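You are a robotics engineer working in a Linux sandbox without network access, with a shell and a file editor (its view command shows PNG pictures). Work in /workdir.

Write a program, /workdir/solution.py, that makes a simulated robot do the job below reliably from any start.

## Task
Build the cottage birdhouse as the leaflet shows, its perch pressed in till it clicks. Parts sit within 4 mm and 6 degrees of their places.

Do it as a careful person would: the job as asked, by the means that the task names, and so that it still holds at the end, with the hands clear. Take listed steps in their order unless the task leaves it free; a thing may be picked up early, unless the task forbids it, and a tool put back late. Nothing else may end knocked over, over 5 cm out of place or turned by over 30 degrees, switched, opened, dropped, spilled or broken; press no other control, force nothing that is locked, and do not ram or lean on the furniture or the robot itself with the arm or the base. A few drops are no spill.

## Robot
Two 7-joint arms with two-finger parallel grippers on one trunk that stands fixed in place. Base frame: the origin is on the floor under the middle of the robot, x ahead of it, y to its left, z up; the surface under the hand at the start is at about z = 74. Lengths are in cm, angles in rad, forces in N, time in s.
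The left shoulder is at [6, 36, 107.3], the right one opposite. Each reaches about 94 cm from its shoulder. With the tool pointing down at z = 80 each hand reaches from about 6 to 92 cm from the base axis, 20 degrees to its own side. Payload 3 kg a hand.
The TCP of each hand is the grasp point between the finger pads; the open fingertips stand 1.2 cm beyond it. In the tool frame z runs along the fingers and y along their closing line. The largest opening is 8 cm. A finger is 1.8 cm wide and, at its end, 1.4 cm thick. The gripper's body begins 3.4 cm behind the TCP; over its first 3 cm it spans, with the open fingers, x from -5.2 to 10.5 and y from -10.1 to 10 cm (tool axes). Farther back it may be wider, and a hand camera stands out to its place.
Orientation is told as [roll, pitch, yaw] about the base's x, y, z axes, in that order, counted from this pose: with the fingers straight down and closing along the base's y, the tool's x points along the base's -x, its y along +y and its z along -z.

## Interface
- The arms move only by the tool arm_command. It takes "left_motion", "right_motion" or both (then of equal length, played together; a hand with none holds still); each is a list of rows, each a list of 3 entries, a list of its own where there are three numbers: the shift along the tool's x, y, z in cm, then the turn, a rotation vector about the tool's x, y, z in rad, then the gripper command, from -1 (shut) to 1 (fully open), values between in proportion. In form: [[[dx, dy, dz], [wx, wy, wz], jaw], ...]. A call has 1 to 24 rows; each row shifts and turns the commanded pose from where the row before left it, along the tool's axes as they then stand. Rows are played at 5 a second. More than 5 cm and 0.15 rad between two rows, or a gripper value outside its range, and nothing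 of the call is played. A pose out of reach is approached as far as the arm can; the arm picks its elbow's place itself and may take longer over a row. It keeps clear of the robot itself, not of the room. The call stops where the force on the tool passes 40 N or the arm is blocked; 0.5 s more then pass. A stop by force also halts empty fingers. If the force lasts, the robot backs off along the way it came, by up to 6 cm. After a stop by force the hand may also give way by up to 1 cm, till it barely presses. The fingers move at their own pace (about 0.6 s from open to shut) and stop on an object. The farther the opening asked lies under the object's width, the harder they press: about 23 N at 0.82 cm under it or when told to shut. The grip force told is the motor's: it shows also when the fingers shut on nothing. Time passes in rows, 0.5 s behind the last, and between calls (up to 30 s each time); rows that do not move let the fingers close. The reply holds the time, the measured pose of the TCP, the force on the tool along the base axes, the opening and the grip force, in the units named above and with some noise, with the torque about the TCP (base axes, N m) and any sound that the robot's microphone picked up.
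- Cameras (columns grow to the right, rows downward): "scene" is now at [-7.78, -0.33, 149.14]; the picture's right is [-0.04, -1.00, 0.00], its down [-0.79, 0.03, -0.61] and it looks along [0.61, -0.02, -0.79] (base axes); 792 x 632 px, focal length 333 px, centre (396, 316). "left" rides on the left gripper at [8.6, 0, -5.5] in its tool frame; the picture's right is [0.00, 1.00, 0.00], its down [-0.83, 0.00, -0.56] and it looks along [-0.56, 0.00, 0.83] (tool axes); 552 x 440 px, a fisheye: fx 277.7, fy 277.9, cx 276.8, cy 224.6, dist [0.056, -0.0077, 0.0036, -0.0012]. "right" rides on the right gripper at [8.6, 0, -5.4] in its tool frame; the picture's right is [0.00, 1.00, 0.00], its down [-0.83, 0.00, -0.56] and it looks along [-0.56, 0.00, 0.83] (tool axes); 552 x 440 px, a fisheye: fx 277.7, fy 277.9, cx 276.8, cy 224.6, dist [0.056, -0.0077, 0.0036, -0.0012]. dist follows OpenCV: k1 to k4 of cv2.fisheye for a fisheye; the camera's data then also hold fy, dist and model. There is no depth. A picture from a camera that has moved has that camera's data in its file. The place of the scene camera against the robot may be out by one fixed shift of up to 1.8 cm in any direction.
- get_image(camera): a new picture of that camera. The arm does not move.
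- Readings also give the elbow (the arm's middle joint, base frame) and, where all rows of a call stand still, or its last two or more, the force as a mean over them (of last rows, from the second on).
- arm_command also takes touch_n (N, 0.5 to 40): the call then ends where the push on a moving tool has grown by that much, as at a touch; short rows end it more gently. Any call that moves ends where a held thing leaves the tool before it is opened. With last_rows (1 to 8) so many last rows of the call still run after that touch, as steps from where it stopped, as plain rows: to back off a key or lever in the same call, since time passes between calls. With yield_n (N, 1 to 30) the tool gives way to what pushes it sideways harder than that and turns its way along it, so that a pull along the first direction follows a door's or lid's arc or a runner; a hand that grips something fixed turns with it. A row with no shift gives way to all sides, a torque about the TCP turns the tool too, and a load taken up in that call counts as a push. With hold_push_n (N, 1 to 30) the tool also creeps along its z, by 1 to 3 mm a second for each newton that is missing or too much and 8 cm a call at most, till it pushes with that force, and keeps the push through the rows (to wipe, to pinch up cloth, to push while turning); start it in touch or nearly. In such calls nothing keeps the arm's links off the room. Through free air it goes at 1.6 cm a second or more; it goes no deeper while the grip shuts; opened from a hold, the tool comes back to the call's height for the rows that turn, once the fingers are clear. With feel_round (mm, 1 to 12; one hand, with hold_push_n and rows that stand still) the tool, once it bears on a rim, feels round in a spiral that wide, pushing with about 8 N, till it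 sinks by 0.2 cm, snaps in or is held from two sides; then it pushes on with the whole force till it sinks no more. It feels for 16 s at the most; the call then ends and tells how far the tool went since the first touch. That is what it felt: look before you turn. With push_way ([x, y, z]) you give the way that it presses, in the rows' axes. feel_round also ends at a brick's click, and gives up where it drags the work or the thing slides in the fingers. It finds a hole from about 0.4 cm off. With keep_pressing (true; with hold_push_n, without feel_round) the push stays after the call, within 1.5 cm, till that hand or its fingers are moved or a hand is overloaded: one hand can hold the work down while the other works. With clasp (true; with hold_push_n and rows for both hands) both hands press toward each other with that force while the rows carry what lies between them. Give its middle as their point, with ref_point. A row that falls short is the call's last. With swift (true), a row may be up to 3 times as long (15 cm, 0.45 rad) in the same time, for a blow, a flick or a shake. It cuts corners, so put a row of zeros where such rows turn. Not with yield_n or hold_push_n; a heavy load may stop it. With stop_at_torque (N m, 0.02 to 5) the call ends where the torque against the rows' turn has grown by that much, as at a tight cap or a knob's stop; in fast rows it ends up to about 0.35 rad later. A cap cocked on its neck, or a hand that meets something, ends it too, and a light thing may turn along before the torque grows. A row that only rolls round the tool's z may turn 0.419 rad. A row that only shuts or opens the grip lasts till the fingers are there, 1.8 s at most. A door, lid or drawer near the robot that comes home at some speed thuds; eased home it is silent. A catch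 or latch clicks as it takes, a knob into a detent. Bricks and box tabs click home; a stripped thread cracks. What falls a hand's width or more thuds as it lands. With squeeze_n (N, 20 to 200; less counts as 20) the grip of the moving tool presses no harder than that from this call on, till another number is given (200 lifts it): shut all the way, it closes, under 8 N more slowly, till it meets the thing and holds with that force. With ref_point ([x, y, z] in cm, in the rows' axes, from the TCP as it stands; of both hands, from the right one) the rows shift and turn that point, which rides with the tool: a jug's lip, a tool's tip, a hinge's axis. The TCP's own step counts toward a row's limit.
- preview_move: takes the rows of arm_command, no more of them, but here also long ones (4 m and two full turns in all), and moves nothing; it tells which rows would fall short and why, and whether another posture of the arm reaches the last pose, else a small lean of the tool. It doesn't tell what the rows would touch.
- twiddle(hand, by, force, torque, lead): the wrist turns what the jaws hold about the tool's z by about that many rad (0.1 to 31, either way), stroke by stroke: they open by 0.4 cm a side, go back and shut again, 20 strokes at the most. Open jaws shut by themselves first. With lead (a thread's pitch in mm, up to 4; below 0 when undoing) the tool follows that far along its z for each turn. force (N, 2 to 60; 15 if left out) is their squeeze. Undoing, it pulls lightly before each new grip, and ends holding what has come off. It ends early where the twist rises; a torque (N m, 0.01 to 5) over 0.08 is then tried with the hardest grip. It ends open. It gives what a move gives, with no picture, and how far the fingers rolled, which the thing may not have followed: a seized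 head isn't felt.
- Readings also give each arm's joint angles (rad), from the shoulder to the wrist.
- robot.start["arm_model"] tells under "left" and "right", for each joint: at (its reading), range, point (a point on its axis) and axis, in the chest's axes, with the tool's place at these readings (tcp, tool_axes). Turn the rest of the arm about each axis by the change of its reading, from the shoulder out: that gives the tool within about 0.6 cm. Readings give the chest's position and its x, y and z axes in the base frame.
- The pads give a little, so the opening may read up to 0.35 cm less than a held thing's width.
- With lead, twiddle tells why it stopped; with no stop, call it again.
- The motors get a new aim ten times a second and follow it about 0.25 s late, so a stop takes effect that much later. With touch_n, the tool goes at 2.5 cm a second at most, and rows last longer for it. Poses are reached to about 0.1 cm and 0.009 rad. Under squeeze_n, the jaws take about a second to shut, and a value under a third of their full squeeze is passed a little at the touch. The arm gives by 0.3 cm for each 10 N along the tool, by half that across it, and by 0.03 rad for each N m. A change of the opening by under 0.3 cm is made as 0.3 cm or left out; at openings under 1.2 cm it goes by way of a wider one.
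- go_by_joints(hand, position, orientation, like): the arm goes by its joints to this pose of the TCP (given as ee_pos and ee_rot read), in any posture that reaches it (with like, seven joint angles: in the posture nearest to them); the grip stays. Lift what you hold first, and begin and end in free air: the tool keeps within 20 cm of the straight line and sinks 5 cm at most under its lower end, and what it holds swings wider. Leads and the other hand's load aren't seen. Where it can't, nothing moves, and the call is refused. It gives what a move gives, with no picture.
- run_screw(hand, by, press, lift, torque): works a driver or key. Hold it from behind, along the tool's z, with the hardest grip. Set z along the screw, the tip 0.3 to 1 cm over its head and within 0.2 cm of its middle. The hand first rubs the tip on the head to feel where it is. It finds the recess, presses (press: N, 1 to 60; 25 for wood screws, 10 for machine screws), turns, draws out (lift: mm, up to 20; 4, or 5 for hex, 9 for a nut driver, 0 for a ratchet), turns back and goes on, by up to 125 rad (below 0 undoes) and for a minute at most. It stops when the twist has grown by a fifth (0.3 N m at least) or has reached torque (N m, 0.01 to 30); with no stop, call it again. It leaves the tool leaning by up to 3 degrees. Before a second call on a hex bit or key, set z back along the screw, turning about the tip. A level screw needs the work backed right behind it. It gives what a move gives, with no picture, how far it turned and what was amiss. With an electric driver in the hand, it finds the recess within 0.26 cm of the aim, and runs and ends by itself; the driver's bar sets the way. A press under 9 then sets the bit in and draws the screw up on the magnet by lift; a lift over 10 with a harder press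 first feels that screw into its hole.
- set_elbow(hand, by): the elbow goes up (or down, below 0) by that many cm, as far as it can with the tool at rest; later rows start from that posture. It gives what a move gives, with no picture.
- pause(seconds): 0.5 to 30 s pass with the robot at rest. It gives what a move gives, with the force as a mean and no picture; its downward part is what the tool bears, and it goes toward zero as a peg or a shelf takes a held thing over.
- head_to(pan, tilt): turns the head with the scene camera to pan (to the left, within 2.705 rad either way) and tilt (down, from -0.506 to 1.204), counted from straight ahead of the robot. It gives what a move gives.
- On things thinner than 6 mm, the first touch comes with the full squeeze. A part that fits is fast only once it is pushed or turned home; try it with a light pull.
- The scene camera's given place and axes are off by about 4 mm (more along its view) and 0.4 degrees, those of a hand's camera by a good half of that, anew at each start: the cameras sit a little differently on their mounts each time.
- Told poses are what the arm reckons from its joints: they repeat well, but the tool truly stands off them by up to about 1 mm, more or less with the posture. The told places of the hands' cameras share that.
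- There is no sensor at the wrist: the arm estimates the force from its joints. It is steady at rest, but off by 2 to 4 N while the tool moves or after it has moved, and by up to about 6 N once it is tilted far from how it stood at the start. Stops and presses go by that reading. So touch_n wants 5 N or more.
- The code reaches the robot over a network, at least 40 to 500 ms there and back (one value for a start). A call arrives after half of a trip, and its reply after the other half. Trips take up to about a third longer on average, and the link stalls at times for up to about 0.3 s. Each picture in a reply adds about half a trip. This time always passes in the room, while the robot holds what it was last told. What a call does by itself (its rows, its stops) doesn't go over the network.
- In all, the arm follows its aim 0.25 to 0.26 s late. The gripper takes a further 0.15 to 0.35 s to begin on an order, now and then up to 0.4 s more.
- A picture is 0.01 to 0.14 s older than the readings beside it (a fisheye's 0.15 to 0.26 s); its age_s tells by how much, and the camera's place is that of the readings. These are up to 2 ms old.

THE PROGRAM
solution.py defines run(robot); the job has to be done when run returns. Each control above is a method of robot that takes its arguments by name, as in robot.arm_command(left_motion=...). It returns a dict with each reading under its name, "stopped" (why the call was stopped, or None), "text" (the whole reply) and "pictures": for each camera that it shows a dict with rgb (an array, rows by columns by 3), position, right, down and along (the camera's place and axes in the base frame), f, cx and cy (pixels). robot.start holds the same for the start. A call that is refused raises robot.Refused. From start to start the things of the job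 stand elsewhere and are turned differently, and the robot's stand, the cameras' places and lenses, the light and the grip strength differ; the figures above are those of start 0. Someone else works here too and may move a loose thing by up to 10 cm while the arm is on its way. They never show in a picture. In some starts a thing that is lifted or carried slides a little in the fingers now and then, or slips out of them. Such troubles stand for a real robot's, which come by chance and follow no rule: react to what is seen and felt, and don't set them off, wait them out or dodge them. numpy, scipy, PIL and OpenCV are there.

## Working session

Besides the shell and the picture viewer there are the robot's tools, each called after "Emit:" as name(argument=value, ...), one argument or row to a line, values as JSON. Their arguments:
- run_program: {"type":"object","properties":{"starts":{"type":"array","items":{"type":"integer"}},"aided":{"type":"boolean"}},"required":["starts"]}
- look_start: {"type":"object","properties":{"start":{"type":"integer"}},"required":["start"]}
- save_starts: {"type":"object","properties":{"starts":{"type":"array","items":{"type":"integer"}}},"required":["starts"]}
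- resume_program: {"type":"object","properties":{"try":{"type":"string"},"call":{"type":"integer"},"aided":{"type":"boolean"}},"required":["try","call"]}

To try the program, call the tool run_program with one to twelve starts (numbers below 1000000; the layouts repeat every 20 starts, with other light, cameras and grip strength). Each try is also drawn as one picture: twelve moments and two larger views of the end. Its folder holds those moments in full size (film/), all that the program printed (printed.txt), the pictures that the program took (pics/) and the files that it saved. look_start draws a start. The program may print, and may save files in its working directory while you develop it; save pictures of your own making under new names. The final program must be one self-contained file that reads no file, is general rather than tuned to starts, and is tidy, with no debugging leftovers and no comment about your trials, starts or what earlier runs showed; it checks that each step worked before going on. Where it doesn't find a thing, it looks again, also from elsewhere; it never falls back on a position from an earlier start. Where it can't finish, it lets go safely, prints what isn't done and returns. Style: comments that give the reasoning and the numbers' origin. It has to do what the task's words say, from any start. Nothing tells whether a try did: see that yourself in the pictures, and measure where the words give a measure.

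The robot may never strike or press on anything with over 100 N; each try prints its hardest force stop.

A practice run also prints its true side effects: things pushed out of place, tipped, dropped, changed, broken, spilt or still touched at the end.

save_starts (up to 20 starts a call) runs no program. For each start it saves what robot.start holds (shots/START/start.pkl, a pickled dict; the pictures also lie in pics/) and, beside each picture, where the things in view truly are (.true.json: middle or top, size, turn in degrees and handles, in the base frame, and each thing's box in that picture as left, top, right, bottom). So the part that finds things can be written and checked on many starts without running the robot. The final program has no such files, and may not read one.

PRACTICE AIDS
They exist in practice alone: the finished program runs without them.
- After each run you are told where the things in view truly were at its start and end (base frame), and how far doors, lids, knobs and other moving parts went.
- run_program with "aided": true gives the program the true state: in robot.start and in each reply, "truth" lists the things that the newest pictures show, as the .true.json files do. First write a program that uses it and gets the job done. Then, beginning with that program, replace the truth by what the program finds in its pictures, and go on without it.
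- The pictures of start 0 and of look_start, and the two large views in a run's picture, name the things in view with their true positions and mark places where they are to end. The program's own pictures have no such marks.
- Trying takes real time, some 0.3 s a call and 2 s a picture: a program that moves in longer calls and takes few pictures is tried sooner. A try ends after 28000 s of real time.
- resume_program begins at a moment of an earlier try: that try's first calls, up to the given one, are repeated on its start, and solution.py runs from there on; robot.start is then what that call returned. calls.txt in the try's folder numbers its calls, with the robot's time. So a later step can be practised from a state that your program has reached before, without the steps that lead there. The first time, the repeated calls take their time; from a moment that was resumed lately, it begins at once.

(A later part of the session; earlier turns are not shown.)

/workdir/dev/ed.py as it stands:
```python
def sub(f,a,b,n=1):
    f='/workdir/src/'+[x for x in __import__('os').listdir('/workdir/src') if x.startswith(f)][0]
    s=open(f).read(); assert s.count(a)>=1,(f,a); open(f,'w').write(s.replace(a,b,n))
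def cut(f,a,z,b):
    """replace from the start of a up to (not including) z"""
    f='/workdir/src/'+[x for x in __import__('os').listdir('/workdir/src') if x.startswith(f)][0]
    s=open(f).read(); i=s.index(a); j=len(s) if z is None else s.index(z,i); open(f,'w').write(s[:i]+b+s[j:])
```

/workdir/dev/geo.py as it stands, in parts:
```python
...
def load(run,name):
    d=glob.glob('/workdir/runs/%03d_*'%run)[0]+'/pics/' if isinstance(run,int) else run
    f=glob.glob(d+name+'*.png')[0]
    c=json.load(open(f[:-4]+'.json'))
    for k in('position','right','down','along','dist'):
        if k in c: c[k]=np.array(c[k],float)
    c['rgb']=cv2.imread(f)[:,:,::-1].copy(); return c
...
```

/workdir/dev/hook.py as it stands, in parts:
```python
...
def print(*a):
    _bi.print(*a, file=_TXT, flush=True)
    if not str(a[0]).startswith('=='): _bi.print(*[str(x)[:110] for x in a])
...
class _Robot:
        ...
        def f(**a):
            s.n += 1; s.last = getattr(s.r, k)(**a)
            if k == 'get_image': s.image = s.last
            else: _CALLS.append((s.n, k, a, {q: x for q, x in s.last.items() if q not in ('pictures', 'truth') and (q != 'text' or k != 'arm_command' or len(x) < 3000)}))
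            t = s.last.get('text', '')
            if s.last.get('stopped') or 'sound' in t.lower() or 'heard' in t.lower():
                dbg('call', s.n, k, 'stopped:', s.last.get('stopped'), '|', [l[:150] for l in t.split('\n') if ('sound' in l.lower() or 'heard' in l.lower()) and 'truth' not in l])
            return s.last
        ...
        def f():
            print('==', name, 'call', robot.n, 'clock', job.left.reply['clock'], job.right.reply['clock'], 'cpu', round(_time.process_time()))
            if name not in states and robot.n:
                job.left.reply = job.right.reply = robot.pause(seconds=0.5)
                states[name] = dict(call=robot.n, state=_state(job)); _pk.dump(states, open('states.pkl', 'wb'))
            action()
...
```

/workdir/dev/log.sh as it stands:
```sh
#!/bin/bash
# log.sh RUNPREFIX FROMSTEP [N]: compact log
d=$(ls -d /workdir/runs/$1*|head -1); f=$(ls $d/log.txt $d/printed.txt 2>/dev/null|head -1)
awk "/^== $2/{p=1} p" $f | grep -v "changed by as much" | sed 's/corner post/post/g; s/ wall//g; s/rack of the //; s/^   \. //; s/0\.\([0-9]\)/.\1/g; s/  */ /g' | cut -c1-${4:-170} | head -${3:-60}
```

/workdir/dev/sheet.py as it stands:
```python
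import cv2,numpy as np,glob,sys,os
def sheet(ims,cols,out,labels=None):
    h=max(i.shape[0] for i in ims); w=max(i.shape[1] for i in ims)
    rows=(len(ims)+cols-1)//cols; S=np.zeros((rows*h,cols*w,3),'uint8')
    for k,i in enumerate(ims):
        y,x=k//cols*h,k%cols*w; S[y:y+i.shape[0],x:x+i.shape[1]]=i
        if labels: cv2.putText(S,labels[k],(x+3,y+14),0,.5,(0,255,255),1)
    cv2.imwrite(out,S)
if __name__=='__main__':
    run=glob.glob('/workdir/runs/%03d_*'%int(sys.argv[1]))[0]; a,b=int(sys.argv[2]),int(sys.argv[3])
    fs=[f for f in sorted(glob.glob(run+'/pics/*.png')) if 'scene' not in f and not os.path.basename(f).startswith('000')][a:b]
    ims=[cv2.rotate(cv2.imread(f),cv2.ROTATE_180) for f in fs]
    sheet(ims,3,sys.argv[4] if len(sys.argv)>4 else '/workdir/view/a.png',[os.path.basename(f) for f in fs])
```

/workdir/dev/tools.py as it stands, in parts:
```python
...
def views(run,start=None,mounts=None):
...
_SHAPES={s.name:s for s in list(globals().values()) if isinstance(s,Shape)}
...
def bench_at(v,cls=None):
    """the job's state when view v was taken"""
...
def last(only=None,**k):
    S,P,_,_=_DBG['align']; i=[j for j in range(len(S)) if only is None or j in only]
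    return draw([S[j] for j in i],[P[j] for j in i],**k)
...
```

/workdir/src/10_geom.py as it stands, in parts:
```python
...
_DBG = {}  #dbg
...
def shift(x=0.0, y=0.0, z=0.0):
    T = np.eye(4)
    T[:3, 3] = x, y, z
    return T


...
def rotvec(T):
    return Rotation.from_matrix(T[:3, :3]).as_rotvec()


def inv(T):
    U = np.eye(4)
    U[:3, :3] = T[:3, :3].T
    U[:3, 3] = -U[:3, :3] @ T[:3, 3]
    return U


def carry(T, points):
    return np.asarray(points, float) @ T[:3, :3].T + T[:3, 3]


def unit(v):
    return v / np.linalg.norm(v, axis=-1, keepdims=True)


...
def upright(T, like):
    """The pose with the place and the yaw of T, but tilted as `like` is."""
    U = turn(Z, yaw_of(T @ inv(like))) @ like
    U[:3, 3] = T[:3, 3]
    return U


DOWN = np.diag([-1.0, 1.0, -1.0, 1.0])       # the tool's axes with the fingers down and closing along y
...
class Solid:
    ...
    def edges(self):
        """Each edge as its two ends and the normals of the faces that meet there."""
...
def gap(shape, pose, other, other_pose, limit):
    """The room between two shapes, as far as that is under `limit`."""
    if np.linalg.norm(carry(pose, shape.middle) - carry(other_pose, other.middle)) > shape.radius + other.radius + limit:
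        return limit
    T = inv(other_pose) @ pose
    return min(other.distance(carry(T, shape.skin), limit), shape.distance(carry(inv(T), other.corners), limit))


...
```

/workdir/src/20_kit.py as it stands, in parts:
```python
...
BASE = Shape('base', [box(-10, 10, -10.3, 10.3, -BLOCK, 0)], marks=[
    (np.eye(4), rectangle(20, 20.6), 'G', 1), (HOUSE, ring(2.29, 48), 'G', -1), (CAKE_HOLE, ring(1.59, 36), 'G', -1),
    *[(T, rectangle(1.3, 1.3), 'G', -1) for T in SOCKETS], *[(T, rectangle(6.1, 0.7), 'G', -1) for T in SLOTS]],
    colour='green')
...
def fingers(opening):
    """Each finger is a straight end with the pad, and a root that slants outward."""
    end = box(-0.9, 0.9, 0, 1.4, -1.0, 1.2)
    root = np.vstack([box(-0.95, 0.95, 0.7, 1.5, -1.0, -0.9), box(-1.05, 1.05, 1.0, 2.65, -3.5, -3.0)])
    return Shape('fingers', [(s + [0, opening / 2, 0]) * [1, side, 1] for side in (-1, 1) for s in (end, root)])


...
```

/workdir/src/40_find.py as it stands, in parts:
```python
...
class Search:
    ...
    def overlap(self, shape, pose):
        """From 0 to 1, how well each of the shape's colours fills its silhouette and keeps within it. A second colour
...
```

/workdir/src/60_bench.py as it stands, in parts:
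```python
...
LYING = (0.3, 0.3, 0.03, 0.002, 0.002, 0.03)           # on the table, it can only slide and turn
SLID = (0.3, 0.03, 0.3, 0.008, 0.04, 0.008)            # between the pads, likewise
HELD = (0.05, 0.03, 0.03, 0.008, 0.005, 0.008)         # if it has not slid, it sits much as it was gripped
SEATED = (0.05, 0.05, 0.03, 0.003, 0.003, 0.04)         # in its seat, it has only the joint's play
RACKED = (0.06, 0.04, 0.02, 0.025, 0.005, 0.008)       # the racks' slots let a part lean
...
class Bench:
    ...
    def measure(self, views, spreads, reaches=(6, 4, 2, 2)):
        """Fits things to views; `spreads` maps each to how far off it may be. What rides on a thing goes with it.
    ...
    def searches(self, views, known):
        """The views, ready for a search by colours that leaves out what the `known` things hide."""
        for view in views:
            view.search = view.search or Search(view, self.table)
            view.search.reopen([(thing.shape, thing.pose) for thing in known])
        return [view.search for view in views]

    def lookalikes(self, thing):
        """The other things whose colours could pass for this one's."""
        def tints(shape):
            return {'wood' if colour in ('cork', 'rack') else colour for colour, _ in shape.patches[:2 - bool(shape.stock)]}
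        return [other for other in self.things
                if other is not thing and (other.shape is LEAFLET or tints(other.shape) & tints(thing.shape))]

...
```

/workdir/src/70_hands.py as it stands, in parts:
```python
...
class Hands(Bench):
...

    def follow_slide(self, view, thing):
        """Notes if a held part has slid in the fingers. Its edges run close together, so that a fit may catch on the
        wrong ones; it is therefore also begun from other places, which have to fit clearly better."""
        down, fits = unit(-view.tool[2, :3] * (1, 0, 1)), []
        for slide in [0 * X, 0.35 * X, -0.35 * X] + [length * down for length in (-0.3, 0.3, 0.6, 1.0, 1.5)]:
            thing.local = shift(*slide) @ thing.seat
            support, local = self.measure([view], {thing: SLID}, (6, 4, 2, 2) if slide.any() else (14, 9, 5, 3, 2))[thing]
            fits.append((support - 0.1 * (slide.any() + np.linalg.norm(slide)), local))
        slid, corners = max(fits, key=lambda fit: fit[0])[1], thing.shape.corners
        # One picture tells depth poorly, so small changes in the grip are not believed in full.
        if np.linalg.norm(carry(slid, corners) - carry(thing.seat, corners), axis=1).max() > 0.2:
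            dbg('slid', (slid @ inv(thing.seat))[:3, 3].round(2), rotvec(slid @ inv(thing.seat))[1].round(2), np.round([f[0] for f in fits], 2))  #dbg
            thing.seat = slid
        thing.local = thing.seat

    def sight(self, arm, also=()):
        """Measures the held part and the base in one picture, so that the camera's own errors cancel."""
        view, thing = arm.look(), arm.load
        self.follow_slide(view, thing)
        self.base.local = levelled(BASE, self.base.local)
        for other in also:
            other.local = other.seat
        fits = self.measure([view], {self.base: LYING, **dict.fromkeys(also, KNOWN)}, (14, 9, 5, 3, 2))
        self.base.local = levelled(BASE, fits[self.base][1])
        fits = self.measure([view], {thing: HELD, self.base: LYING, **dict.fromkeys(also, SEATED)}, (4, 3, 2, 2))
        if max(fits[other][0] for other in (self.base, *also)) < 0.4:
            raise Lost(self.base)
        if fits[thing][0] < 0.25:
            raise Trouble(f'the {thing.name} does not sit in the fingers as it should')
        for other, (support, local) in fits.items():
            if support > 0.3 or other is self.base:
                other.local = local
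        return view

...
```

```bash
cd /workdir && cat > /tmp/d.py <<'EOF'
exec(open('/workdir/dev/tools.py').read())
V=views(28,109)
print([t for t in V[56].log['truth'] if 'entr' in t['name']])
for k in range(55,68):
    v=V[k]; t=[t for t in v.log['truth'] if 'entr' in t['name']]
    if t: t=t[0]; print(k,carry(inv(v.tool),t['centre']).round(2),t['yaw'],t.get('tilt'),rotvec(v.tool@inv(upright(v.tool,DOWN))).round(3))
EOF
python3 /tmp/d.py; cat src/30_vision.py | sed -n 60,154p
```

```text
[{'name': 'entrance wall', 'centre': [54.1, -1.0, 97.4], 'size': [9.7, 16.2, 1.5], 'yaw': -90.0, 'tilt': 90, 'foot_top_z': [89.3, 105.5]}]
55 [-0.1  -0.36 12.93] -83.0 90 [-0.001  0.002 -0.   ]
56 [-0.16 -0.46  5.92] -90.0 90 [-0.002  0.008 -0.   ]
57 [-0.1  -0.43  5.94] -90.0 90 [-0.047  0.002 -0.   ]
58 [-0.09 -0.45  5.92] -90.0 90 [-0.055  0.002 -0.   ]
59 [-0.17 -0.44  5.95] -90.0 90 [-0.009 -0.002  0.   ]
60 [-0.11 -0.5   5.98] -90.0 90 [-0.009 -0.002  0.   ]
61 [-0.12 -0.48  5.96] -90.0 90 [-0.009 -0.002  0.   ]
62 [-0.08 -0.49  5.87] -90.0 90 [-0.009 -0.002  0.   ]
63 [-0.15 -0.43  5.91] -90.0 90 [-0.023 -0.001  0.   ]
64 [-0.09 -0.39  5.95] -91.0 90 [-0.06  -0.004  0.   ]
65 [-0.09 -0.48  5.99] -91.0 90 [-0.071 -0.003  0.   ]
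66 [-0.08 -0.49  5.96] -91.0 90 [-0.07  -0.003  0.   ]
67 [-0.12 -0.49  5.97] -91.0 90 [-0.071 -0.002  0.   ]
    return cv2.remap(image, uv[..., 0], uv[..., 1], cv2.INTER_CUBIC, borderMode=cv2.BORDER_REPLICATE)


class Sighting:
    """The edge points of a shape that a view should show, and where the picture has edges near them."""

    def __init__(self, view, shape, in_camera, screens, creases):
        eye = inv(in_camera)[:3, 3]
        sight = eye - shape.points
        sight /= np.linalg.norm(sight, axis=1, keepdims=True)
        facing1, facing2 = (sight * shape.face1).sum(axis=1), (sight * shape.face2).sum(axis=1)
        is_mark = shape.mark != 0
        outline = (facing1 > 0) != (facing2 > 0)
        crease = (np.minimum(facing1, facing2) > 0.15) & ((shape.face1 * shape.face2).sum(axis=1) < 0.5)
        use = np.where(is_mark, facing1 > 0.2, outline | (crease & creases))
        use &= np.abs((sight * shape.tangent).sum(axis=1)) < 0.97
        uv = view.pixels(carry(in_camera, shape.points))
        use &= view.shows(uv) & (carry(in_camera, shape.points)[:, 2] > 1)
        k = np.flatnonzero(use)
        k = k[~shape.hides(eye, shape.points[k] + 0.03 * sight[k], -0.005)]
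        for other, pose in screens:
            to_other = inv(pose) @ view.pose @ in_camera
            k = k[~other.hides(carry(to_other, eye), carry(to_other, shape.points[k]), 0.2)]
        self.view, self.points, self.tones = view, shape.points[k], shape.tones[k]
        self.k = k  #dbg
        ahead = view.pixels(carry(in_camera, self.points + 0.01 * shape.tangent[k])) - uv[k]
        ahead /= np.linalg.norm(ahead, axis=1, keepdims=True)
        outward = np.where(is_mark[k, None], shape.face2[k], shape.face1[k] + shape.face2[k])
        outward = view.pixels(carry(in_camera, self.points + 0.01 * outward)) - uv[k]
        self.normal = ahead[:, ::-1] * [1, -1]
        self.normal *= np.where((self.normal * outward).sum(axis=1) < 0, -1, 1)[:, None]
        self.sign = np.where(is_mark, shape.mark, outline)[k]      # 0: either side may be the brighter
        self.uv = uv[k]

    def search(self, reach):
        """Takes for each point the best edge within `reach` pixels across it: strong, near and the right way round."""
        if not len(self.points):
            self.found, self.weight, self.seen = np.zeros(0, bool), np.zeros(0), self.uv
            return
        t = np.arange(-reach - 1.5, reach + 1.51, 0.5)
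        line = self.uv[:, None] + t[:, None] * self.normal[:, None]
        beside = self.normal[:, None, ::-1] * [1, -1]
        drop = np.zeros((len(line), len(t) - 4))
        for tones in np.unique(self.tones):
            for signed in (True, False):
                k = np.flatnonzero((self.tones == tones) & ((self.sign != 0) == signed))
                for tone in (tones.split() if signed else ['G']) if len(k) else ():
                    profile = np.mean([sample(self.view.channel(tone), line[k] + s * beside[k]) for s in (-1, 0, 1)], axis=0)
                    change = profile[:, :-4] - profile[:, 4:]
                    drop[k] = np.maximum(drop[k], change * self.sign[k, None] if signed else np.abs(change))
        # A step is judged as the eye and the grain see it, against the brightness round it.
        drop /= 2.2 * np.maximum(sample(self.view.channel('grey'), line).mean(axis=1, keepdims=True), 0.05) ** 0.55
        t, left, middle, right = t[3:-3], drop[:, :-2], drop[:, 1:-1], drop[:, 2:]
        merit = np.minimum(middle, 0.25) * np.exp(-0.5 * (t / reach) ** 2) * ((middle >= left) & (middle > right))
        rows, best = np.arange(len(merit)), merit.argmax(axis=1)
        left, middle, right = left[rows, best], middle[rows, best], right[rows, best]
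        offset = t[best] + 0.25 * (right - left) / np.maximum(2 * middle - left - right, 1e-6)
        self.found = merit[rows, best] > 0.025                     # the grain makes steps of about 0.02
        self.weight = self.found * np.clip(middle / 0.15, 0, 1) * np.where(self.sign == 0, 0.5, 1.0)
        self.seen = self.uv + np.where(self.found, offset, 0.0)[:, None] * self.normal

    def misses(self, in_camera):
        return ((self.view.pixels(carry(in_camera, self.points)) - self.seen) * self.normal).sum(axis=1)


def align(subjects, place, spread, reaches=(8, 5, 3, 2, 2), creases=True):
    """Moves models till their edges lie on the pictures' edges.

    `subjects` lists (view, shape, screens); place(x) gives each shape's pose in its camera for the unknowns x, whose
    likely sizes are `spread`. Returns x and, for each subject, the share of its edge points that the picture bears out.
    """
    # Blur and glare make a thing look a little larger or smaller than it is. That is one more unknown for each.
    n, spread = len(spread), np.r_[spread, [0.4] * len(subjects)]
    x = np.zeros(len(spread))
    for reach in reaches:
        sightings = [Sighting(view, shape, T, screens, creases and reach <= 2)
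                     for (view, shape, screens), T in zip(subjects, place(x[:n]))]
        if sum(len(s.points) for s in sightings) < 8:
            return x[:n], np.zeros(len(subjects))
        for s in sightings:
            s.search(reach)
        weight = np.concatenate([s.weight for s in sightings])

        def misses(x):
            return np.concatenate([s.misses(T) + grown * s.sign for s, T, grown in zip(sightings, place(x[:n]), x[n:])])

        miss, start = misses(x), x.copy()
        J = np.column_stack([(misses(x + 1e-4 * e) - miss) / 1e-4 for e in np.eye(len(x))])
        for scale in (0.6, 0.4, 0.25, 0.2, 0.2):
            w = weight / (1 + ((miss + J @ (x - start)) / (scale * reach)) ** 2) ** 2
            # Neighbouring points share their errors, so each counts as if it were good to a whole pixel only.
            x = np.linalg.solve(J.T @ (w[:, None] * J) + np.diag(spread ** -2.0), J.T @ (w * (J @ start - miss)))
    _DBG['align'] = sightings, place(x[:n]), J, w; _DBG['x'] = x  #dbg
    good = np.split(np.abs(misses(x)) < 1.0, np.cumsum([len(s.points) for s in sightings]))
    return x[:n], np.array([np.sum(s.found & ok) / max(len(ok), 20) for s, ok in zip(sightings, good)])
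```

```bash
cd /workdir && cat > dev/held.py <<'EOF'
# the views in which a part is held, with the truth
exec(open('/workdir/dev/tools.py').read())
def tname(n): return n.split()[-1] if 'wall' not in n else n.split()[0]
def held(run,start):
    V=views(run,start); out=[]; last=None
    for v in V:
        st=v.log['state']; a=st['arms'][v.side=='right']
        if a['load'] is None: last=None; continue
        n,T,_=st['things'][a['load']]; sh=_SHAPES[n]
        if last is None or last[0]!=a['load']: last=(a['load'],st['seats'][a['load']])
        L=[t for t in v.log['truth'] or [] if tname(n) in t['name'] and 'rack' not in t['name']]
        if not L: continue
        c=min((carry(inv(v.tool),t['centre']) for t in L),key=np.linalg.norm)
        v.true,v.seat0,v.shape,v.first=c,last[1],sh,len(last)==2; last=last[:2]+(1,)
        out.append(v)
    return out
if __name__=='__main__':
  for s in sys.argv[2:]:
    rows={}
    for v in held(int(sys.argv[1]),int(s)):
        if v.first: key=(v.n,v.shape.name)
        rows.setdefault(key,[]).append(v.true-carry(v.seat0,v.shape.middle))
    print(s,*[f"{k[0]} {tname(k[1])} "+' '.join('%.1f'%x for x in np.median(r,axis=0))+('!' if np.ptp(r,axis=0).max()>.2 else '')+';' for k,r in rows.items()])
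EOF
python3 dev/held.py 28 109 110 112 117 122 107 | sed 's/0\.\([0-9]\)/.\1/g; s/-\.0/0/g; s/ \.0/ 0/g'
```

```text
109 12 cake 0 .1 0; 16 plug 0 0 .1; 27 post -.2 0 -.1; 31 post -.1 .1 -.1; 35 post -.1 0 -.1; 39 post -.1 0 0; 44 gable 0 0 -.2; 48 window .1 0 -.1; 52 window .1 0 -.1; 56 entrance -.1 0 -.1; 76 perch .1 0 .1; 81 fence 0 0 0; 85 fence -.2 0 0; 90 roof 0 0 0; 94 finch 0 0 .1;
110 12 cake 0 0 0; 16 plug 0 0 0; 27 post -.1 0 -.1; 34 post -.1 -.1 0; 38 post -.1 0 -.1; 42 post 0 0 -.1; 46 gable 0 -.1 -.1; 50 window .1 .1 0; 54 window -.1 0 0; 58 entrance -.1 -.1 .1; 62 perch .1 0 -.1; 67 fence -.1 0 -.1; 71 fence -.1 0 0; 75 roof .1 0 0; 79 finch -.2 0 .4;
112 17 cake .1 0 0; 21 plug 0 0 0; 32 post -.1 0 0; 36 post 0 0 0; 40 post -.2 0 .1; 44 post -.1 0 .1; 48 gable 0 0 .1; 52 window .1 0 0; 56 window 0 0 .1; 60 entrance 0 0 0; 64 perch .1 0 0; 69 fence -.1 0 0; 76 fence -.1 -.1 -.1; 80 roof 0 0 0; 84 finch .1 .1 0;
117 14 cake .1 0 0; 18 plug 0 0 0; 29 post .1 0 0; 33 post 0 0 0; 38 post .1 0 0; 43 post 0 0 .1; 48 gable 0 0 0; 53 window 0 -.1 0; 58 window 0 0 .1; 62 entrance .1 0 0; 66 perch 0 0 .1; 72 fence -.1 0 -.1; 80 fence -.2 0 0; 84 roof .1 0 0; 90 finch 0 .1 -.1;
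122 18 cake .1 0 0; 22 plug 0 0 0; 33 post 0 -.1 0; 38 post 0 -.1 0; 43 post -.1 0 0; 47 post .4 -.2 2.4!; 60 gable 0 -.1 -.1; 64 window .2 .1 -.1; 69 window 0 0 .2; 73 entrance -.1 0 -.1; 78 perch 0 0 -.1; 83 fence -.1 0 0; 96 fence 0 0 0; 110 roof .2 -.1 0; 114 finch 0 .1 -.1;
107 15 cake .1 0 0; 19 plug 0 0 0; 32 post 0 0 -.1; 37 post .1 0 0; 42 post .1 0 0; 47 post 0 .1 -.1; 51 gable -.1 0 0; 55 window .1 0 -.2; 59 window .1 0 0; 64 entrance 0 0 0; 72 perch 0 0 0; 77 fence 0 0 -.1; 81 fence -.1 0 0; 90 roof .1 0 0; 94 finch -.2 .1 0;
```

```bash
cd /workdir && bash dev/log.sh 028_start122 "corner post 4" 40 150 | grep -v "^fit"; cat > /tmp/d.py <<'EOF'
exec(open('/workdir/dev/held.py').read().split("if __name__")[0])
for v in held(28,122):
    if 46<v.n<60: print(v.n,(v.true-carry(v.seat0,v.shape.middle)).round(2),[(t['centre'],t['tilt']) for t in v.log['truth'] if 'corner' in t['name']])
EOF
python3 /tmp/d.py | cut -c1-200; grep -h "^   . cycle" runs/026*/log.txt | awk '{print $3,$4,$(NF-2),$(NF-1),$NF}' | uniq | wc -l
```

```text
== post 4 call 273 clock 565.2 512.2 cpu 33
plan post left 1.5 0 [47.036 32.869 85.159] -69 -90
locate 46 post .97 .88 [1.88] True
width post 2.2 [.4 .4 1.9] 29.4
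slid [-.09 0. 1.04] -.0 [.44 .4 .39 .4 .49 .52 .56 .44]
line_up [-.028 .242 .319] [ .005 -.006 .001]
slid [-.14 .02 .18] .07 [.68 .61 .67 .63 .62 .65 .55 .67]
line_up [ .019 -.594 .505] [-.063 -.007 .003]
slid [.05 .01 .42] .03 [.85 .7 .61 .64 .71 .68 .73 .67]
line_up [ .008 -.42 .445] [-.035 .002 .001]
slid [ .04 -.01 .84] -.01 [.76 .63 .56 .63 .69 .76 .73 .49]
line_up [-.032 .164 .828] [-.024 .006 0. ]
line_up [-.05 .027 -.001] [-.023 .006 .001]
left 1.12 [1.3 .8 2.7]
line_up [ .059 -.086 .029] [-.024 .005 .002]
line_up [ 0. -.027 .05 ] [-.002 .002 -.002]
left 1.04 [-1.4 .3 5.1]
line_up [-.091 .004 -.031] [-.002 0. -.002]
left 1.08 [.7 1.1 1. ]
line_up [ .218 -.002 -.066] [-.003 -.001 -.002]
line_up [-.015 -.073 .021] [-.003 -.001 -.002]
left -.15 [-.2 .6 6.4]
rel [-.117 -.072 -.181]
locate 58 post .97 .94 [1.94] True
== gable call 337 clock 669.5 567.5 cpu 37
47 [-0.   -0.11  2.54] [([50.5, 2.5, 82.0], 0), ([50.5, -8.5, 80.8], 0), ([60.5, 2.5, 80.8], 0), ([60.5, -8.5, 80.8], 0)]
48 [ 0.02 -0.17  2.43] [([50.6, 2.4, 80.8], 1), ([50.5, -8.5, 80.8], 0), ([60.5, 2.5, 80.8], 0), ([60.5, -8.5, 80.8], 0)]
49 [-0.06 -0.1   2.4 ] [([50.6, 2.5, 80.8], 1), ([50.5, -8.5, 80.8], 0), ([60.5, 2.5, 80.8], 0), ([60.5, -8.5, 80.8], 0)]
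50 [ 0.32 -0.17  2.39] [([50.5, 2.6, 81.3], 1), ([50.5, -8.5, 80.8], 0), ([60.5, 2.5, 80.8], 0), ([60.5, -8.5, 80.8], 0)]
51 [ 0.41 -0.16  2.34] [([50.5, 2.3, 81.8], 1), ([50.5, -8.5, 80.8], 0), ([60.5, 2.5, 80.8], 0), ([60.5, -8.5, 80.8], 0)]
52 [ 0.53 -0.06  2.36] [([50.6, 2.5, 82.6], 1), ([50.5, -8.5, 80.8], 0), ([60.5, 2.5, 80.8], 0), ([60.5, -8.5, 80.8], 0)]
53 [ 0.52 -0.09  2.32] [([50.5, 2.6, 82.6], 1), ([50.5, -8.5, 80.8], 0), ([60.5, 2.5, 80.8], 0), ([60.5, -8.5, 80.8], 0)]
54 [ 0.44 -0.16  2.4 ] [([50.5, 2.6, 82.5], 0), ([50.5, -8.5, 80.8], 0), ([60.5, 2.5, 80.8], 0), ([60.5, -8.5, 80.8], 0)]
55 [ 0.47 -0.1   2.38] [([50.6, 2.6, 82.6], 0), ([50.5, -8.5, 80.8], 0), ([60.5, 2.5, 80.8], 0), ([60.5, -8.5, 80.8], 0)]
56 [ 0.48 -0.17  2.31] [([50.4, 2.6, 82.7], 0), ([50.5, -8.5, 80.8], 0), ([60.5, 2.5, 80.8], 0), ([60.5, -8.5, 80.8], 0)]
57 [ 0.53 -0.2   2.44] [([50.6, 2.7, 82.5], 0), ([50.5, -8.5, 80.8], 0), ([60.5, 2.5, 80.8], 0), ([60.5, -8.5, 80.8], 0)]
105
```

```bash
cd /workdir && cat > /tmp/d.py <<'EOF'
exec(open('/workdir/dev/held.py').read().split("if __name__")[0])
for d in sorted(glob.glob('runs/02[5-7]_*')):
    run,s=int(d[5:8]),int(d.split('start')[1])
    try: H=held(run,s)
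    except Exception as e: print(d,'x',e); continue
    prev=None; o=[]
    for v in H:
        e=v.true-carry(v.seat0,v.shape.middle)
        if v.first: prev=np.zeros(3)
        if np.abs(e-prev).max()>.3: o.append(f'{v.n} {tname(v.shape.name)} {e.round(1)}')
        prev=e
    print(run,s,len(H),*o)
EOF
python3 /tmp/d.py
```

```text
runs/025_start109 x 'truth'
runs/025_start110 x 'truth'
runs/025_start112 x 'truth'
runs/025_start117 x 'truth'
runs/025_start122 x 'truth'
runs/025_start123 x 'truth'
26 102 15 14 post [-0.2  0.   1.6]
26 107 17
26 110 22
26 117 12 11 fence [-0.1 -0.   0.2]
26 122 18 10 fence [-0.1  0.   0.5] 11 fence [ 0.1 -0.1  1.1] 67 fence [ 0.2 -0.   0.5]
26 123 21 36 gable [ 0.2 -0.   1.1] 60 window [0.3 0.  0.1]
27 110 0
```

```bash
cd /workdir && cat > dev/t12.py <<'EOF'
# supports of slide hypotheses on held views
exec(open('/workdir/dev/held.py').read().split("if __name__")[0])
def scan(v):
    b=bench_at(v); th=v.arm.load; th.seat=v.seat0
    down=unit(-v.tool[2,:3]*(1,0,1)); out=[]
    for sl in [0*X,.3*X,-.3*X]+[l*down for l in np.arange(-2.4,3.1,.3) if abs(l)>.1]:
        th.local=shift(*sl)@th.seat
        s,T=b.measure([v],{th:(0.15,0.03,0.15,0.008,0.005,0.008)},(6,4,2,2))[th]
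        th.local=T
        se=b.searches([v],[o for o in b.lookalikes(th)]); c=se[0].overlap(th.shape,v.tool@T)
        out.append((s,c,(T@inv(th.seat))[:3,3]))
    th.local=th.seat; s0,T=b.measure([v],{th:HELD},(6,4,2,2))[th]; c0=se[0].overlap(th.shape,v.tool@T)
    th.local=th.seat; s2,T2=b.measure([v],{th:SLID},(14,9,5,3,2))[th]
    return dict(n=v.n,name=v.shape.name,err=v.true-carry(v.seat0,v.shape.middle),s0=s0,c0=c0,out=out,s2=s2,T2=T2@inv(th.seat))
if __name__=='__main__':
    R=[]
    for a in sys.argv[2:]:
        run,s=map(int,a.split(':'))
        for v in held(run,s):
            if v.shape is not BASE: R.append(dict(scan(v),run=a))
    pickle.dump(R,open(sys.argv[1],'wb'))
EOF
time (python3 dev/t12.py /tmp/r1.pkl 28:109 28:110 28:112 26:102 26:122 & python3 dev/t12.py /tmp/r2.pkl 28:117 28:122 28:107 26:123; wait)
```

```text
real	1m9.043s
user	2m4.720s
sys	0m3.028s
```

```bash
cd /workdir && cat > /tmp/d.py <<'EOF'
import pickle,numpy as np
R=pickle.load(open('/tmp/r1.pkl','rb'))+pickle.load(open('/tmp/r2.pkl','rb'))
np.set_printoptions(precision=2,suppress=True,linewidth=200)
import collections
for w in (0,.5,1):
  print('w',w)
  G=collections.defaultdict(list)
  for r in R:
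    real=np.abs(r['err']).max()>.33
    far=[o for o in r['out'] if np.abs(o[2]-r['err']*(1,0,1)*real).max()>.3]; near=[o for o in r['out'] if np.abs(o[2]-r['err']*(1,0,1)*real).max()<=.3]
    sc=lambda o:o[0]+w*o[1]
    if not real: G[r['name']].append((max(map(sc,far))-r['s0']-w*r['c0'],r['s0'],r['c0'],r['s2']-r['s0']))
    elif w!=.5:
        b=max(r['out'],key=sc); print('  ',r['run'],r['n'],r['name'][-6:],r['err'],b[2],'gain %.2f'%(sc(b)-r['s0']-w*r['c0']),'over far %.2f'%(sc(b)-max(map(sc,far))),'s %.2f c %.2f'%b[:2])
  for k,g in G.items():
    g=np.array(g); print(k[:8],len(g),'false gain',np.sort(g[:,0])[[len(g)//2,-3,-2,-1]],*(('s0',np.sort(g[:,1])[[0,len(g)//2]],'c0',np.sort(g[:,2])[[0,len(g)//2]],'rot gain',np.sort(g[:,3])[-2:]) if w==0 else ()))
EOF
python3 /tmp/d.py | sed 's/0\.\([0-9]\)/.\1/g; s/  */ /g'
```

```text
w 0
 28:110 79 finch [-.16 .01 .37] [.29 .01 .09] gain .27 over far .00 s .74 c .00
 28:110 80 finch [-.17 -.07 .37] [ .25 -0. .14] gain .26 over far .00 s .65 c .00
 26:102 14 r post [-.16 .02 1.64] [-.08 -0. 1.61] gain .33 over far .14 s .88 c .72
 26:102 15 r post [-.12 -0. 1.62] [-.22 -.01 1.88] gain .27 over far .08 s .83 c .73
 26:102 16 r post [-.12 .07 1.64] [-.21 -.01 1.83] gain .30 over far .07 s .82 c .73
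 26:102 17 r post [-.13 .05 1.65] [-.22 -.01 1.87] gain .25 over far .06 s .83 c .73
 26:122 10 fence [-.14 .01 .47] [-.16 .02 .54] gain .31 over far .17 s .73 c .00
 26:122 11 fence [ .13 -.07 1.1 ] [.07 .02 1.17] gain .39 over far .21 s .75 c .00
 26:122 12 fence [ .04 -.03 1.14] [.07 .02 1.17] gain .39 over far .16 s .74 c .00
 26:122 13 fence [ .06 -.03 1.15] [.07 .02 1.17] gain .40 over far .16 s .73 c .00
 26:122 14 fence [ .06 -.03 1.16] [.06 .02 1.17] gain .40 over far .16 s .72 c .00
 26:122 15 fence [ .05 -.04 1.14] [.07 .02 1.16] gain .39 over far .22 s .72 c .00
 26:122 67 fence [ .15 -0. .54] [.1 .02 .63] gain .23 over far .13 s .69 c .00
 28:122 47 r post [-0. -.11 2.54] [-.05 .02 2.49] gain .35 over far .13 s .96 c .89
 28:122 48 r post [ .02 -.17 2.43] [ .02 -.01 2.34] gain .33 over far .10 s .87 c .88
 28:122 49 r post [-.06 -.1 2.4 ] [-.08 0. 2.43] gain .35 over far .16 s .93 c .88
 28:122 50 r post [ .32 -.17 2.39] [.04 0. 2.37] gain .29 over far .04 s .76 c .87
 28:122 51 r post [ .41 -.16 2.34] [.06 .01 2.37] gain .17 over far .00 s .68 c .86
 28:122 52 r post [ .53 -.06 2.36] [-.04 .01 -1.78] gain .22 over far .00 s .69 c .60
 28:122 53 r post [ .52 -.09 2.32] [-.02 0. -1.77] gain .16 over far .00 s .62 c .60
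 28:122 54 r post [ .44 -.16 2.4 ] [-.05 0. -1.76] gain .26 over far .00 s .66 c .59
 28:122 55 r post [ .47 -.1 2.38] [-.03 0. -1.49] gain .22 over far .00 s .65 c .61
 28:122 56 r post [ .48 -.17 2.31] [-.02 -0. -1.5 ] gain .23 over far .00 s .68 c .61
 28:122 57 r post [ .53 -.2 2.44] [-.05 0. -2.07] gain .20 over far .00 s .65 c .58
 26:123 36 e wall [ .25 -.03 1.06] [.15 .03 1.05] gain .39 over far .02 s 1.00 c .93
 26:123 37 e wall [.25 .04 .99] [.15 .03 1.05] gain .35 over far .01 s 1.00 c .93
 26:123 38 e wall [ .23 -.01 1.02] [.15 .03 1.05] gain .40 over far .02 s 1.00 c .93
 26:123 39 e wall [ .29 -.04 1.03] [.15 .03 1.05] gain .39 over far .01 s 1.00 c .93
seed cak 15 false gain [-.38 -.33 -.27 -.13] s0 [.71 .8 ] c0 [0. .09] rot gain [.01 .05]
nest plu 26 false gain [-.33 -.17 -.15 -.1 ] s0 [.56 .7 ] c0 [.73 .83] rot gain [.18 .29]
corner p 62 false gain [-.08 .04 .07 .08] s0 [.63 .83] c0 [.7 .78] rot gain [.16 .16]
gable wa 21 false gain [.02 .08 .12 .12] s0 [.87 .95] c0 [.9 .91] rot gain [.07 .07]
window w 29 false gain [-.01 .08 .11 .15] s0 [.8 .91] c0 [.71 .84] rot gain [.14 .2 ]
entrance 32 false gain [.01 .07 .08 .1 ] s0 [.8 .9] c0 [.86 .87] rot gain [.1 .1]
perch 19 false gain [.09 .46 .46 .55] s0 [.45 .67] c0 [0. 0.] rot gain [.15 .17]
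picket f 54 false gain [-.12 .04 .04 .07] s0 [.56 .72] c0 [0. .69] rot gain [.17 .18]
roof 12 false gain [-.11 -.1 -.04 -.01] s0 [.74 .8 ] c0 [.74 .87] rot gain [.02 .02]
finch 17 false gain [-.26 -.21 -.2 -.19] s0 [.68 .71] c0 [0. 0.] rot gain [.04 .04]
w .5
seed cak 15 false gain [-.44 -.35 -.26 -.22]
nest plu 26 false gain [-.44 -.2 -.16 -.13]
corner p 62 false gain [-.12 -.01 .02 .04]
gable wa 21 false gain [.03 .08 .13 .13]
window w 29 false gain [-.01 .08 .11 .15]
entrance 32 false gain [0. .06 .06 .09]
perch 19 false gain [.09 .46 .46 .55]
picket f 54 false gain [-.13 .02 .03 .05]
roof 12 false gain [-.16 -.12 -.04 -.01]
finch 17 false gain [-.26 -.21 -.2 -.19]
w 1
 28:110 79 finch [-.16 .01 .37] [.29 .01 .09] gain .27 over far .00 s .74 c .00
 28:110 80 finch [-.17 -.07 .37] [ .25 -0. .14] gain .26 over far .00 s .65 c .00
 26:102 14 r post [-.16 .02 1.64] [-.08 -0. 1.61] gain .43 over far .16 s .88 c .72
 26:102 15 r post [-.12 -0. 1.62] [-.22 -.01 1.88] gain .38 over far .10 s .83 c .73
 26:102 16 r post [-.12 .07 1.64] [-.21 -.01 1.83] gain .40 over far .09 s .82 c .73
 26:102 17 r post [-.13 .05 1.65] [-.22 -.01 1.87] gain .35 over far .09 s .83 c .73
 26:122 10 fence [-.14 .01 .47] [-.16 .02 .54] gain .31 over far .17 s .73 c .00
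 26:122 11 fence [ .13 -.07 1.1 ] [.07 .02 1.17] gain .39 over far .21 s .75 c .00
 26:122 12 fence [ .04 -.03 1.14] [.07 .02 1.17] gain .39 over far .16 s .74 c .00
 26:122 13 fence [ .06 -.03 1.15] [.07 .02 1.17] gain .40 over far .16 s .73 c .00
 26:122 14 fence [ .06 -.03 1.16] [.06 .02 1.17] gain .40 over far .16 s .72 c .00
 26:122 15 fence [ .05 -.04 1.14] [.07 .02 1.16] gain .39 over far .20 s .72 c .00
 26:122 67 fence [ .15 -0. .54] [.1 .02 .63] gain .23 over far .13 s .69 c .00
 28:122 47 r post [-0. -.11 2.54] [-.05 .02 2.49] gain .50 over far .14 s .96 c .89
 28:122 48 r post [ .02 -.17 2.43] [ .02 -.01 2.34] gain .46 over far .11 s .87 c .88
 28:122 49 r post [-.06 -.1 2.4 ] [-.17 0. 2.51] gain .47 over far .18 s .93 c .88
 28:122 50 r post [ .32 -.17 2.39] [.04 0. 2.37] gain .42 over far .07 s .76 c .87
 28:122 51 r post [ .41 -.16 2.34] [.06 .01 2.37] gain .30 over far .00 s .68 c .86
 28:122 52 r post [ .53 -.06 2.36] [.12 0. 2.41] gain .32 over far .00 s .65 c .85
 28:122 53 r post [ .52 -.09 2.32] [ .19 -.01 2.24] gain .29 over far .00 s .62 c .85
 28:122 54 r post [ .44 -.16 2.4 ] [ .18 -0. 2.24] gain .35 over far .01 s .61 c .85
 28:122 55 r post [ .47 -.1 2.38] [ .18 -.01 2.23] gain .32 over far .01 s .61 c .85
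 28:122 56 r post [ .48 -.17 2.31] [ .21 -.01 3.05] gain .32 over far .00 s .58 c .89
 28:122 57 r post [ .53 -.2 2.44] [ .23 -.02 3.04] gain .31 over far .00 s .58 c .89
 26:123 36 e wall [ .25 -.03 1.06] [.08 .03 1.1 ] gain .45 over far .03 s 1.00 c .94
 26:123 37 e wall [.25 .04 .99] [.15 .03 1.05] gain .40 over far .01 s 1.00 c .93
 26:123 38 e wall [ .23 -.01 1.02] [.09 .03 1.1 ] gain .46 over far .02 s 1.00 c .94
 26:123 39 e wall [ .29 -.04 1.03] [.15 .03 1.05] gain .45 over far .02 s 1.00 c .93
seed cak 15 false gain [-.46 -.35 -.29 -.25]
nest plu 26 false gain [-.49 -.23 -.18 -.15]
corner p 62 false gain [-.16 -.02 -.02 -.01]
gable wa 21 false gain [.03 .08 .14 .15]
window w 29 false gain [-.01 .08 .12 .16]
entrance 32 false gain [-0. .05 .05 .08]
perch 19 false gain [.09 .46 .46 .55]
picket f 54 false gain [-.14 -0. .02 .02]
roof 12 false gain [-.2 -.13 -.04 -0. ]
finch 17 false gain [-.26 -.21 -.2 -.19]
```

```bash
cd /workdir && cat > /tmp/e.py <<'EOF'
exec(open('/workdir/dev/ed.py').read())
cut('70','    def follow_slide','    def sight','''    def follow_slide(self, view, thing):
        """Notes if a held part has slid or turned in the fingers. Its edges run close together, so that a fit catches
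        on the wrong ones; it is therefore begun at every 3 mm of the way down, as far as the pads would still hold it."""
        def fit(start, spread, reaches=(6, 4, 2, 2)):
            thing.local = start
            return self.measure([view], {thing: spread}, reaches)[thing]

        down, pads = unit(-view.tool[2, :3] * (1, 0, 1)), fingers(round(view.arm.opening - 0.6, 1))
        starts = [shift(*slide) @ thing.seat for slide in [0.3 * X, -0.3 * X, *np.outer(np.arange(-0.6, 3.1, 0.3), down)]]
        kept = fit(thing.seat, HELD)
        slid = max([kept] + [fit(T, SLID) for T in starts if gap(pads, np.eye(4), thing.shape, T, 1) < 0], key=lambda f: f[0])
        turned = fit(slid[1], TURNED, (14, 9, 5, 3, 2))
        # One picture tells depth poorly, so by chance alone a freer fit finds up to 0.15 more of the edges.
        gains = [kept[0], slid[0] - 0.17, turned[0] - 0.3]
        _DBG['slide'] = gains, slid[1] @ inv(thing.seat), turned[1] @ inv(thing.seat)  #dbg
        np.argmax(gains) and dbg('slid', np.round(gains, 2), (slid[1] @ inv(thing.seat))[:3, 3].round(2), rotvec(turned[1] @ inv(thing.seat))[1].round(2))  #dbg
        thing.local = thing.seat = [thing.seat, slid[1], turned[1]][np.argmax(gains)]

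''')
sub('60',"SLID = (0.3, 0.03, 0.3, 0.008, 0.04, 0.008)            # between the pads, likewise\nHELD = (0.05, 0.03, 0.03, 0.008, 0.005, 0.008)         # if it has not slid, it sits much as it was gripped\n",
"""HELD = (0.05, 0.03, 0.03, 0.008, 0.005, 0.008)         # between the pads, it sits much as it was gripped,
SLID = (0.15, 0.03, 0.15, 0.008, 0.005, 0.008)         # unless it has slid along them
TURNED = (0.3, 0.03, 0.3, 0.008, 0.04, 0.008)          # or has turned about their closing line
""")
EOF
python3 /tmp/e.py; cat > dev/t12.py <<'EOF'
# follow_slide on held views
exec(open('/workdir/dev/held.py').read().split("if __name__")[0])
def dbg(*a): pass
def scan(v):
    b=bench_at(v); th=v.arm.load; th.seat=v.seat0; v.arm.opening=round(v.log['opening'],1)
    b.follow_slide(v,th); g,A,B=DBG['slide']
    return dict(n=v.n,name=v.shape.name,err=v.true-carry(v.seat0,v.shape.middle),g=np.array(g)+(0,.17,.3),A=A[:3,3],B=B[:3,3],r=rotvec(B)[1])
if __name__=='__main__':
    R=[]
    for a in sys.argv[2:]:
        run,s=map(int,a.split(':'))
        for v in held(run,s):
            if v.shape is not BASE: R.append(dict(scan(v),run=a))
    pickle.dump(R,open(sys.argv[1],'wb'))
EOF
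time (python3 dev/t12.py /tmp/r1.pkl 28:109 28:110 28:112 26:102 26:122 & python3 dev/t12.py /tmp/r2.pkl 28:117 28:122 28:107 26:123; wait)
cat > /tmp/d.py <<'EOF'
import pickle,numpy as np,collections
R=pickle.load(open('/tmp/r1.pkl','rb'))+pickle.load(open('/tmp/r2.pkl','rb'))
np.set_printoptions(precision=2,suppress=True,linewidth=200)
G=collections.defaultdict(list)
for r in R:
    real=np.abs(r['err']).max()>.33; g=r['g']
    if not real: G[r['name']].append((g[1]-g[0],g[2]-g[1],g[2]-g[0]))
    if real and r['n'] not in (12,13,14,15,16,17,37,38,39,54,55,56) or not real and (g[1]-g[0]>.15 or g[2]-g[0]>.22): print('  ',r['run'],r['n'],r['name'][-6:],r['err'],g,r['A'],r['B'],round(r['r'],3))
for k,g in G.items(): print(k[:8],len(g),*np.sort(g,axis=0)[-3:].T)
EOF
python3 /tmp/d.py | sed 's/0\.\([0-9]\)/.\1/g; s/  */ /g'
```

```text
 28:109 17 t plug [-.05 .03 .11] [.64 .81 .82] [ .08 -.01 -.13] [ .07 -.01 -.1 ] -.016
 28:109 76 perch [ .04 -.04 .11] [.71 .87 .84] [-.06 0. .15] [-.03 0. .12] -.002
 28:109 78 perch [ .09 -.03 .04] [.45 .9 .9 ] [ .53 0. -.28] [ .53 0. -.27] .001
 28:109 85 fence [-.15 0. .08] [.57 .73 .74] [-.26 -0. .05] [-.24 0. .04] -.006
 28:109 87 fence [-.16 .02 0. ] [.59 .74 .74] [-.22 0. .02] [-.23 0. .05] -.009
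 28:110 64 perch [ .05 .05 -.08] [.45 .91 .75] [ .46 0. -.55] [ .82 .01 -.7 ] -.01
 28:110 79 finch [-.16 .01 .37] [.47 .74 .77] [.29 .01 .09] [-.14 .01 .3 ] -.02
 28:110 80 finch [-.17 -.07 .37] [.39 .65 .55] [ .25 -0. .14] [ .39 -0. .1 ] .001
 28:112 64 perch [ .03 .02 -.01] [.55 .74 .7 ] [-.09 0. .15] [-.06 0. .13] -.002
 28:112 66 perch [.05 .03 .07] [.45 .79 .55] [ .53 .01 -.52] [ .86 .01 -.66] -.007
 26:122 10 fence [-.14 .01 .47] [.42 .73 .72] [-.16 .02 .54] [-.07 .03 .55] -.029
 26:122 11 fence [ .13 -.07 1.1 ] [.36 .75 .73] [.07 .02 1.17] [.12 .02 1.22] -.025
 26:122 67 fence [ .15 -0. .54] [.46 .69 .69] [.1 .02 .63] [.23 .02 .64] -.037
 28:117 44 r post [.03 .02 .13] [.65 .84 .82] [0. 0. .14] [-.1 .01 .2 ] -.002
 28:117 45 r post [-0. .01 .13] [.63 .8 .79] [-.03 0. .16] [-.11 .01 .2 ] -.003
 28:117 68 perch [-.02 -.02 .08] [.78 .93 .9 ] [-.14 .01 .12] [-.13 .01 .1 ] .012
 28:117 69 perch [-.03 -.01 .08] [.45 .8 .75] [ .48 0. -.3 ] [ .45 0. -.27] .0
 28:122 23 t plug [-.01 -.01 -.01] [.61 .77 .91] [-.16 .03 .1 ] [-.15 .03 .07] -.023
 28:122 47 r post [-0. -.11 2.54] [.61 .96 .96] [-.05 .02 2.49] [-.11 .02 2.55] .002
 28:122 48 r post [ .02 -.17 2.43] [.53 .87 .91] [ .02 -.01 2.34] [-.1 -.01 2.48] .004
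 28:122 49 r post [-.06 -.1 2.4 ] [.58 .93 .93] [-.08 0. 2.43] [-.18 .01 2.51] .002
 28:122 50 r post [ .32 -.17 2.39] [.47 .76 .93] [.04 0. 2.37] [0. .01 2.43] .048
 28:122 51 r post [ .41 -.16 2.34] [.51 .68 .92] [.06 .01 2.37] [.08 .01 2.4 ] .074
 28:122 52 r post [ .53 -.06 2.36] [.47 .65 .89] [.12 0. 2.41] [.08 .01 2.39] .079
 28:122 53 r post [ .52 -.09 2.32] [.46 .62 .93] [ .19 -.01 2.24] [.12 0. 2.36] .079
 28:122 57 r post [ .53 -.2 2.44] [.45 .62 .94] [ .18 -.01 2.23] [.09 0. 2.38] .087
 28:122 70 w wall [ .05 -.02 .19] [.8 1. 1. ] [.07 .01 .21] [.06 .02 .23] -.008
 28:122 80 perch [ .02 -.01 -.07] [.45 .55 .93] [ .46 0. -.34] [ .63 0. -.41] -.004
 28:122 83 fence [-.05 .05 -.04] [.63 .79 .8 ] [-.21 .02 .06] [-.18 .01 .07] -.013
 28:107 74 perch [-.09 -.06 .02] [.45 1. .94] [ .56 .01 -.4 ] [ .61 .01 -.44] .001
 26:123 36 e wall [ .25 -.03 1.06] [.61 1. .99] [.15 .03 1.05] [.04 .04 1.12] .011
seed cak 15 [.02 .03 .04] [-.01 -.01 0. ] [0. .02 .02]
nest plu 26 [.09 .16 .17] [.01 .02 .13] [.09 .18 .29]
corner p 62 [.12 .16 .18] [.02 .02 .04] [.13 .16 .17]
gable wa 21 [.08 .12 .12] [0. .01 .01] [.06 .12 .13]
window w 29 [.11 .14 .2 ] [.01 .01 .01] [.09 .14 .2 ]
entrance 32 [.09 .11 .12] [.01 .02 .03] [.09 .09 .11]
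perch 19 [.45 .46 .55] [-.02 0. .38] [.45 .48 .49]
picket f 54 [.15 .16 .16] [.02 .02 .06] [.15 .17 .17]
roof 12 [.11 .13 .15] [0. 0. .01] [.03 .11 .12]
finch 17 [.04 .07 .07] [.02 .03 .03] [.03 .03 .06]
real	0m32.888s
user	1m0.645s
sys	0m1.678s
```

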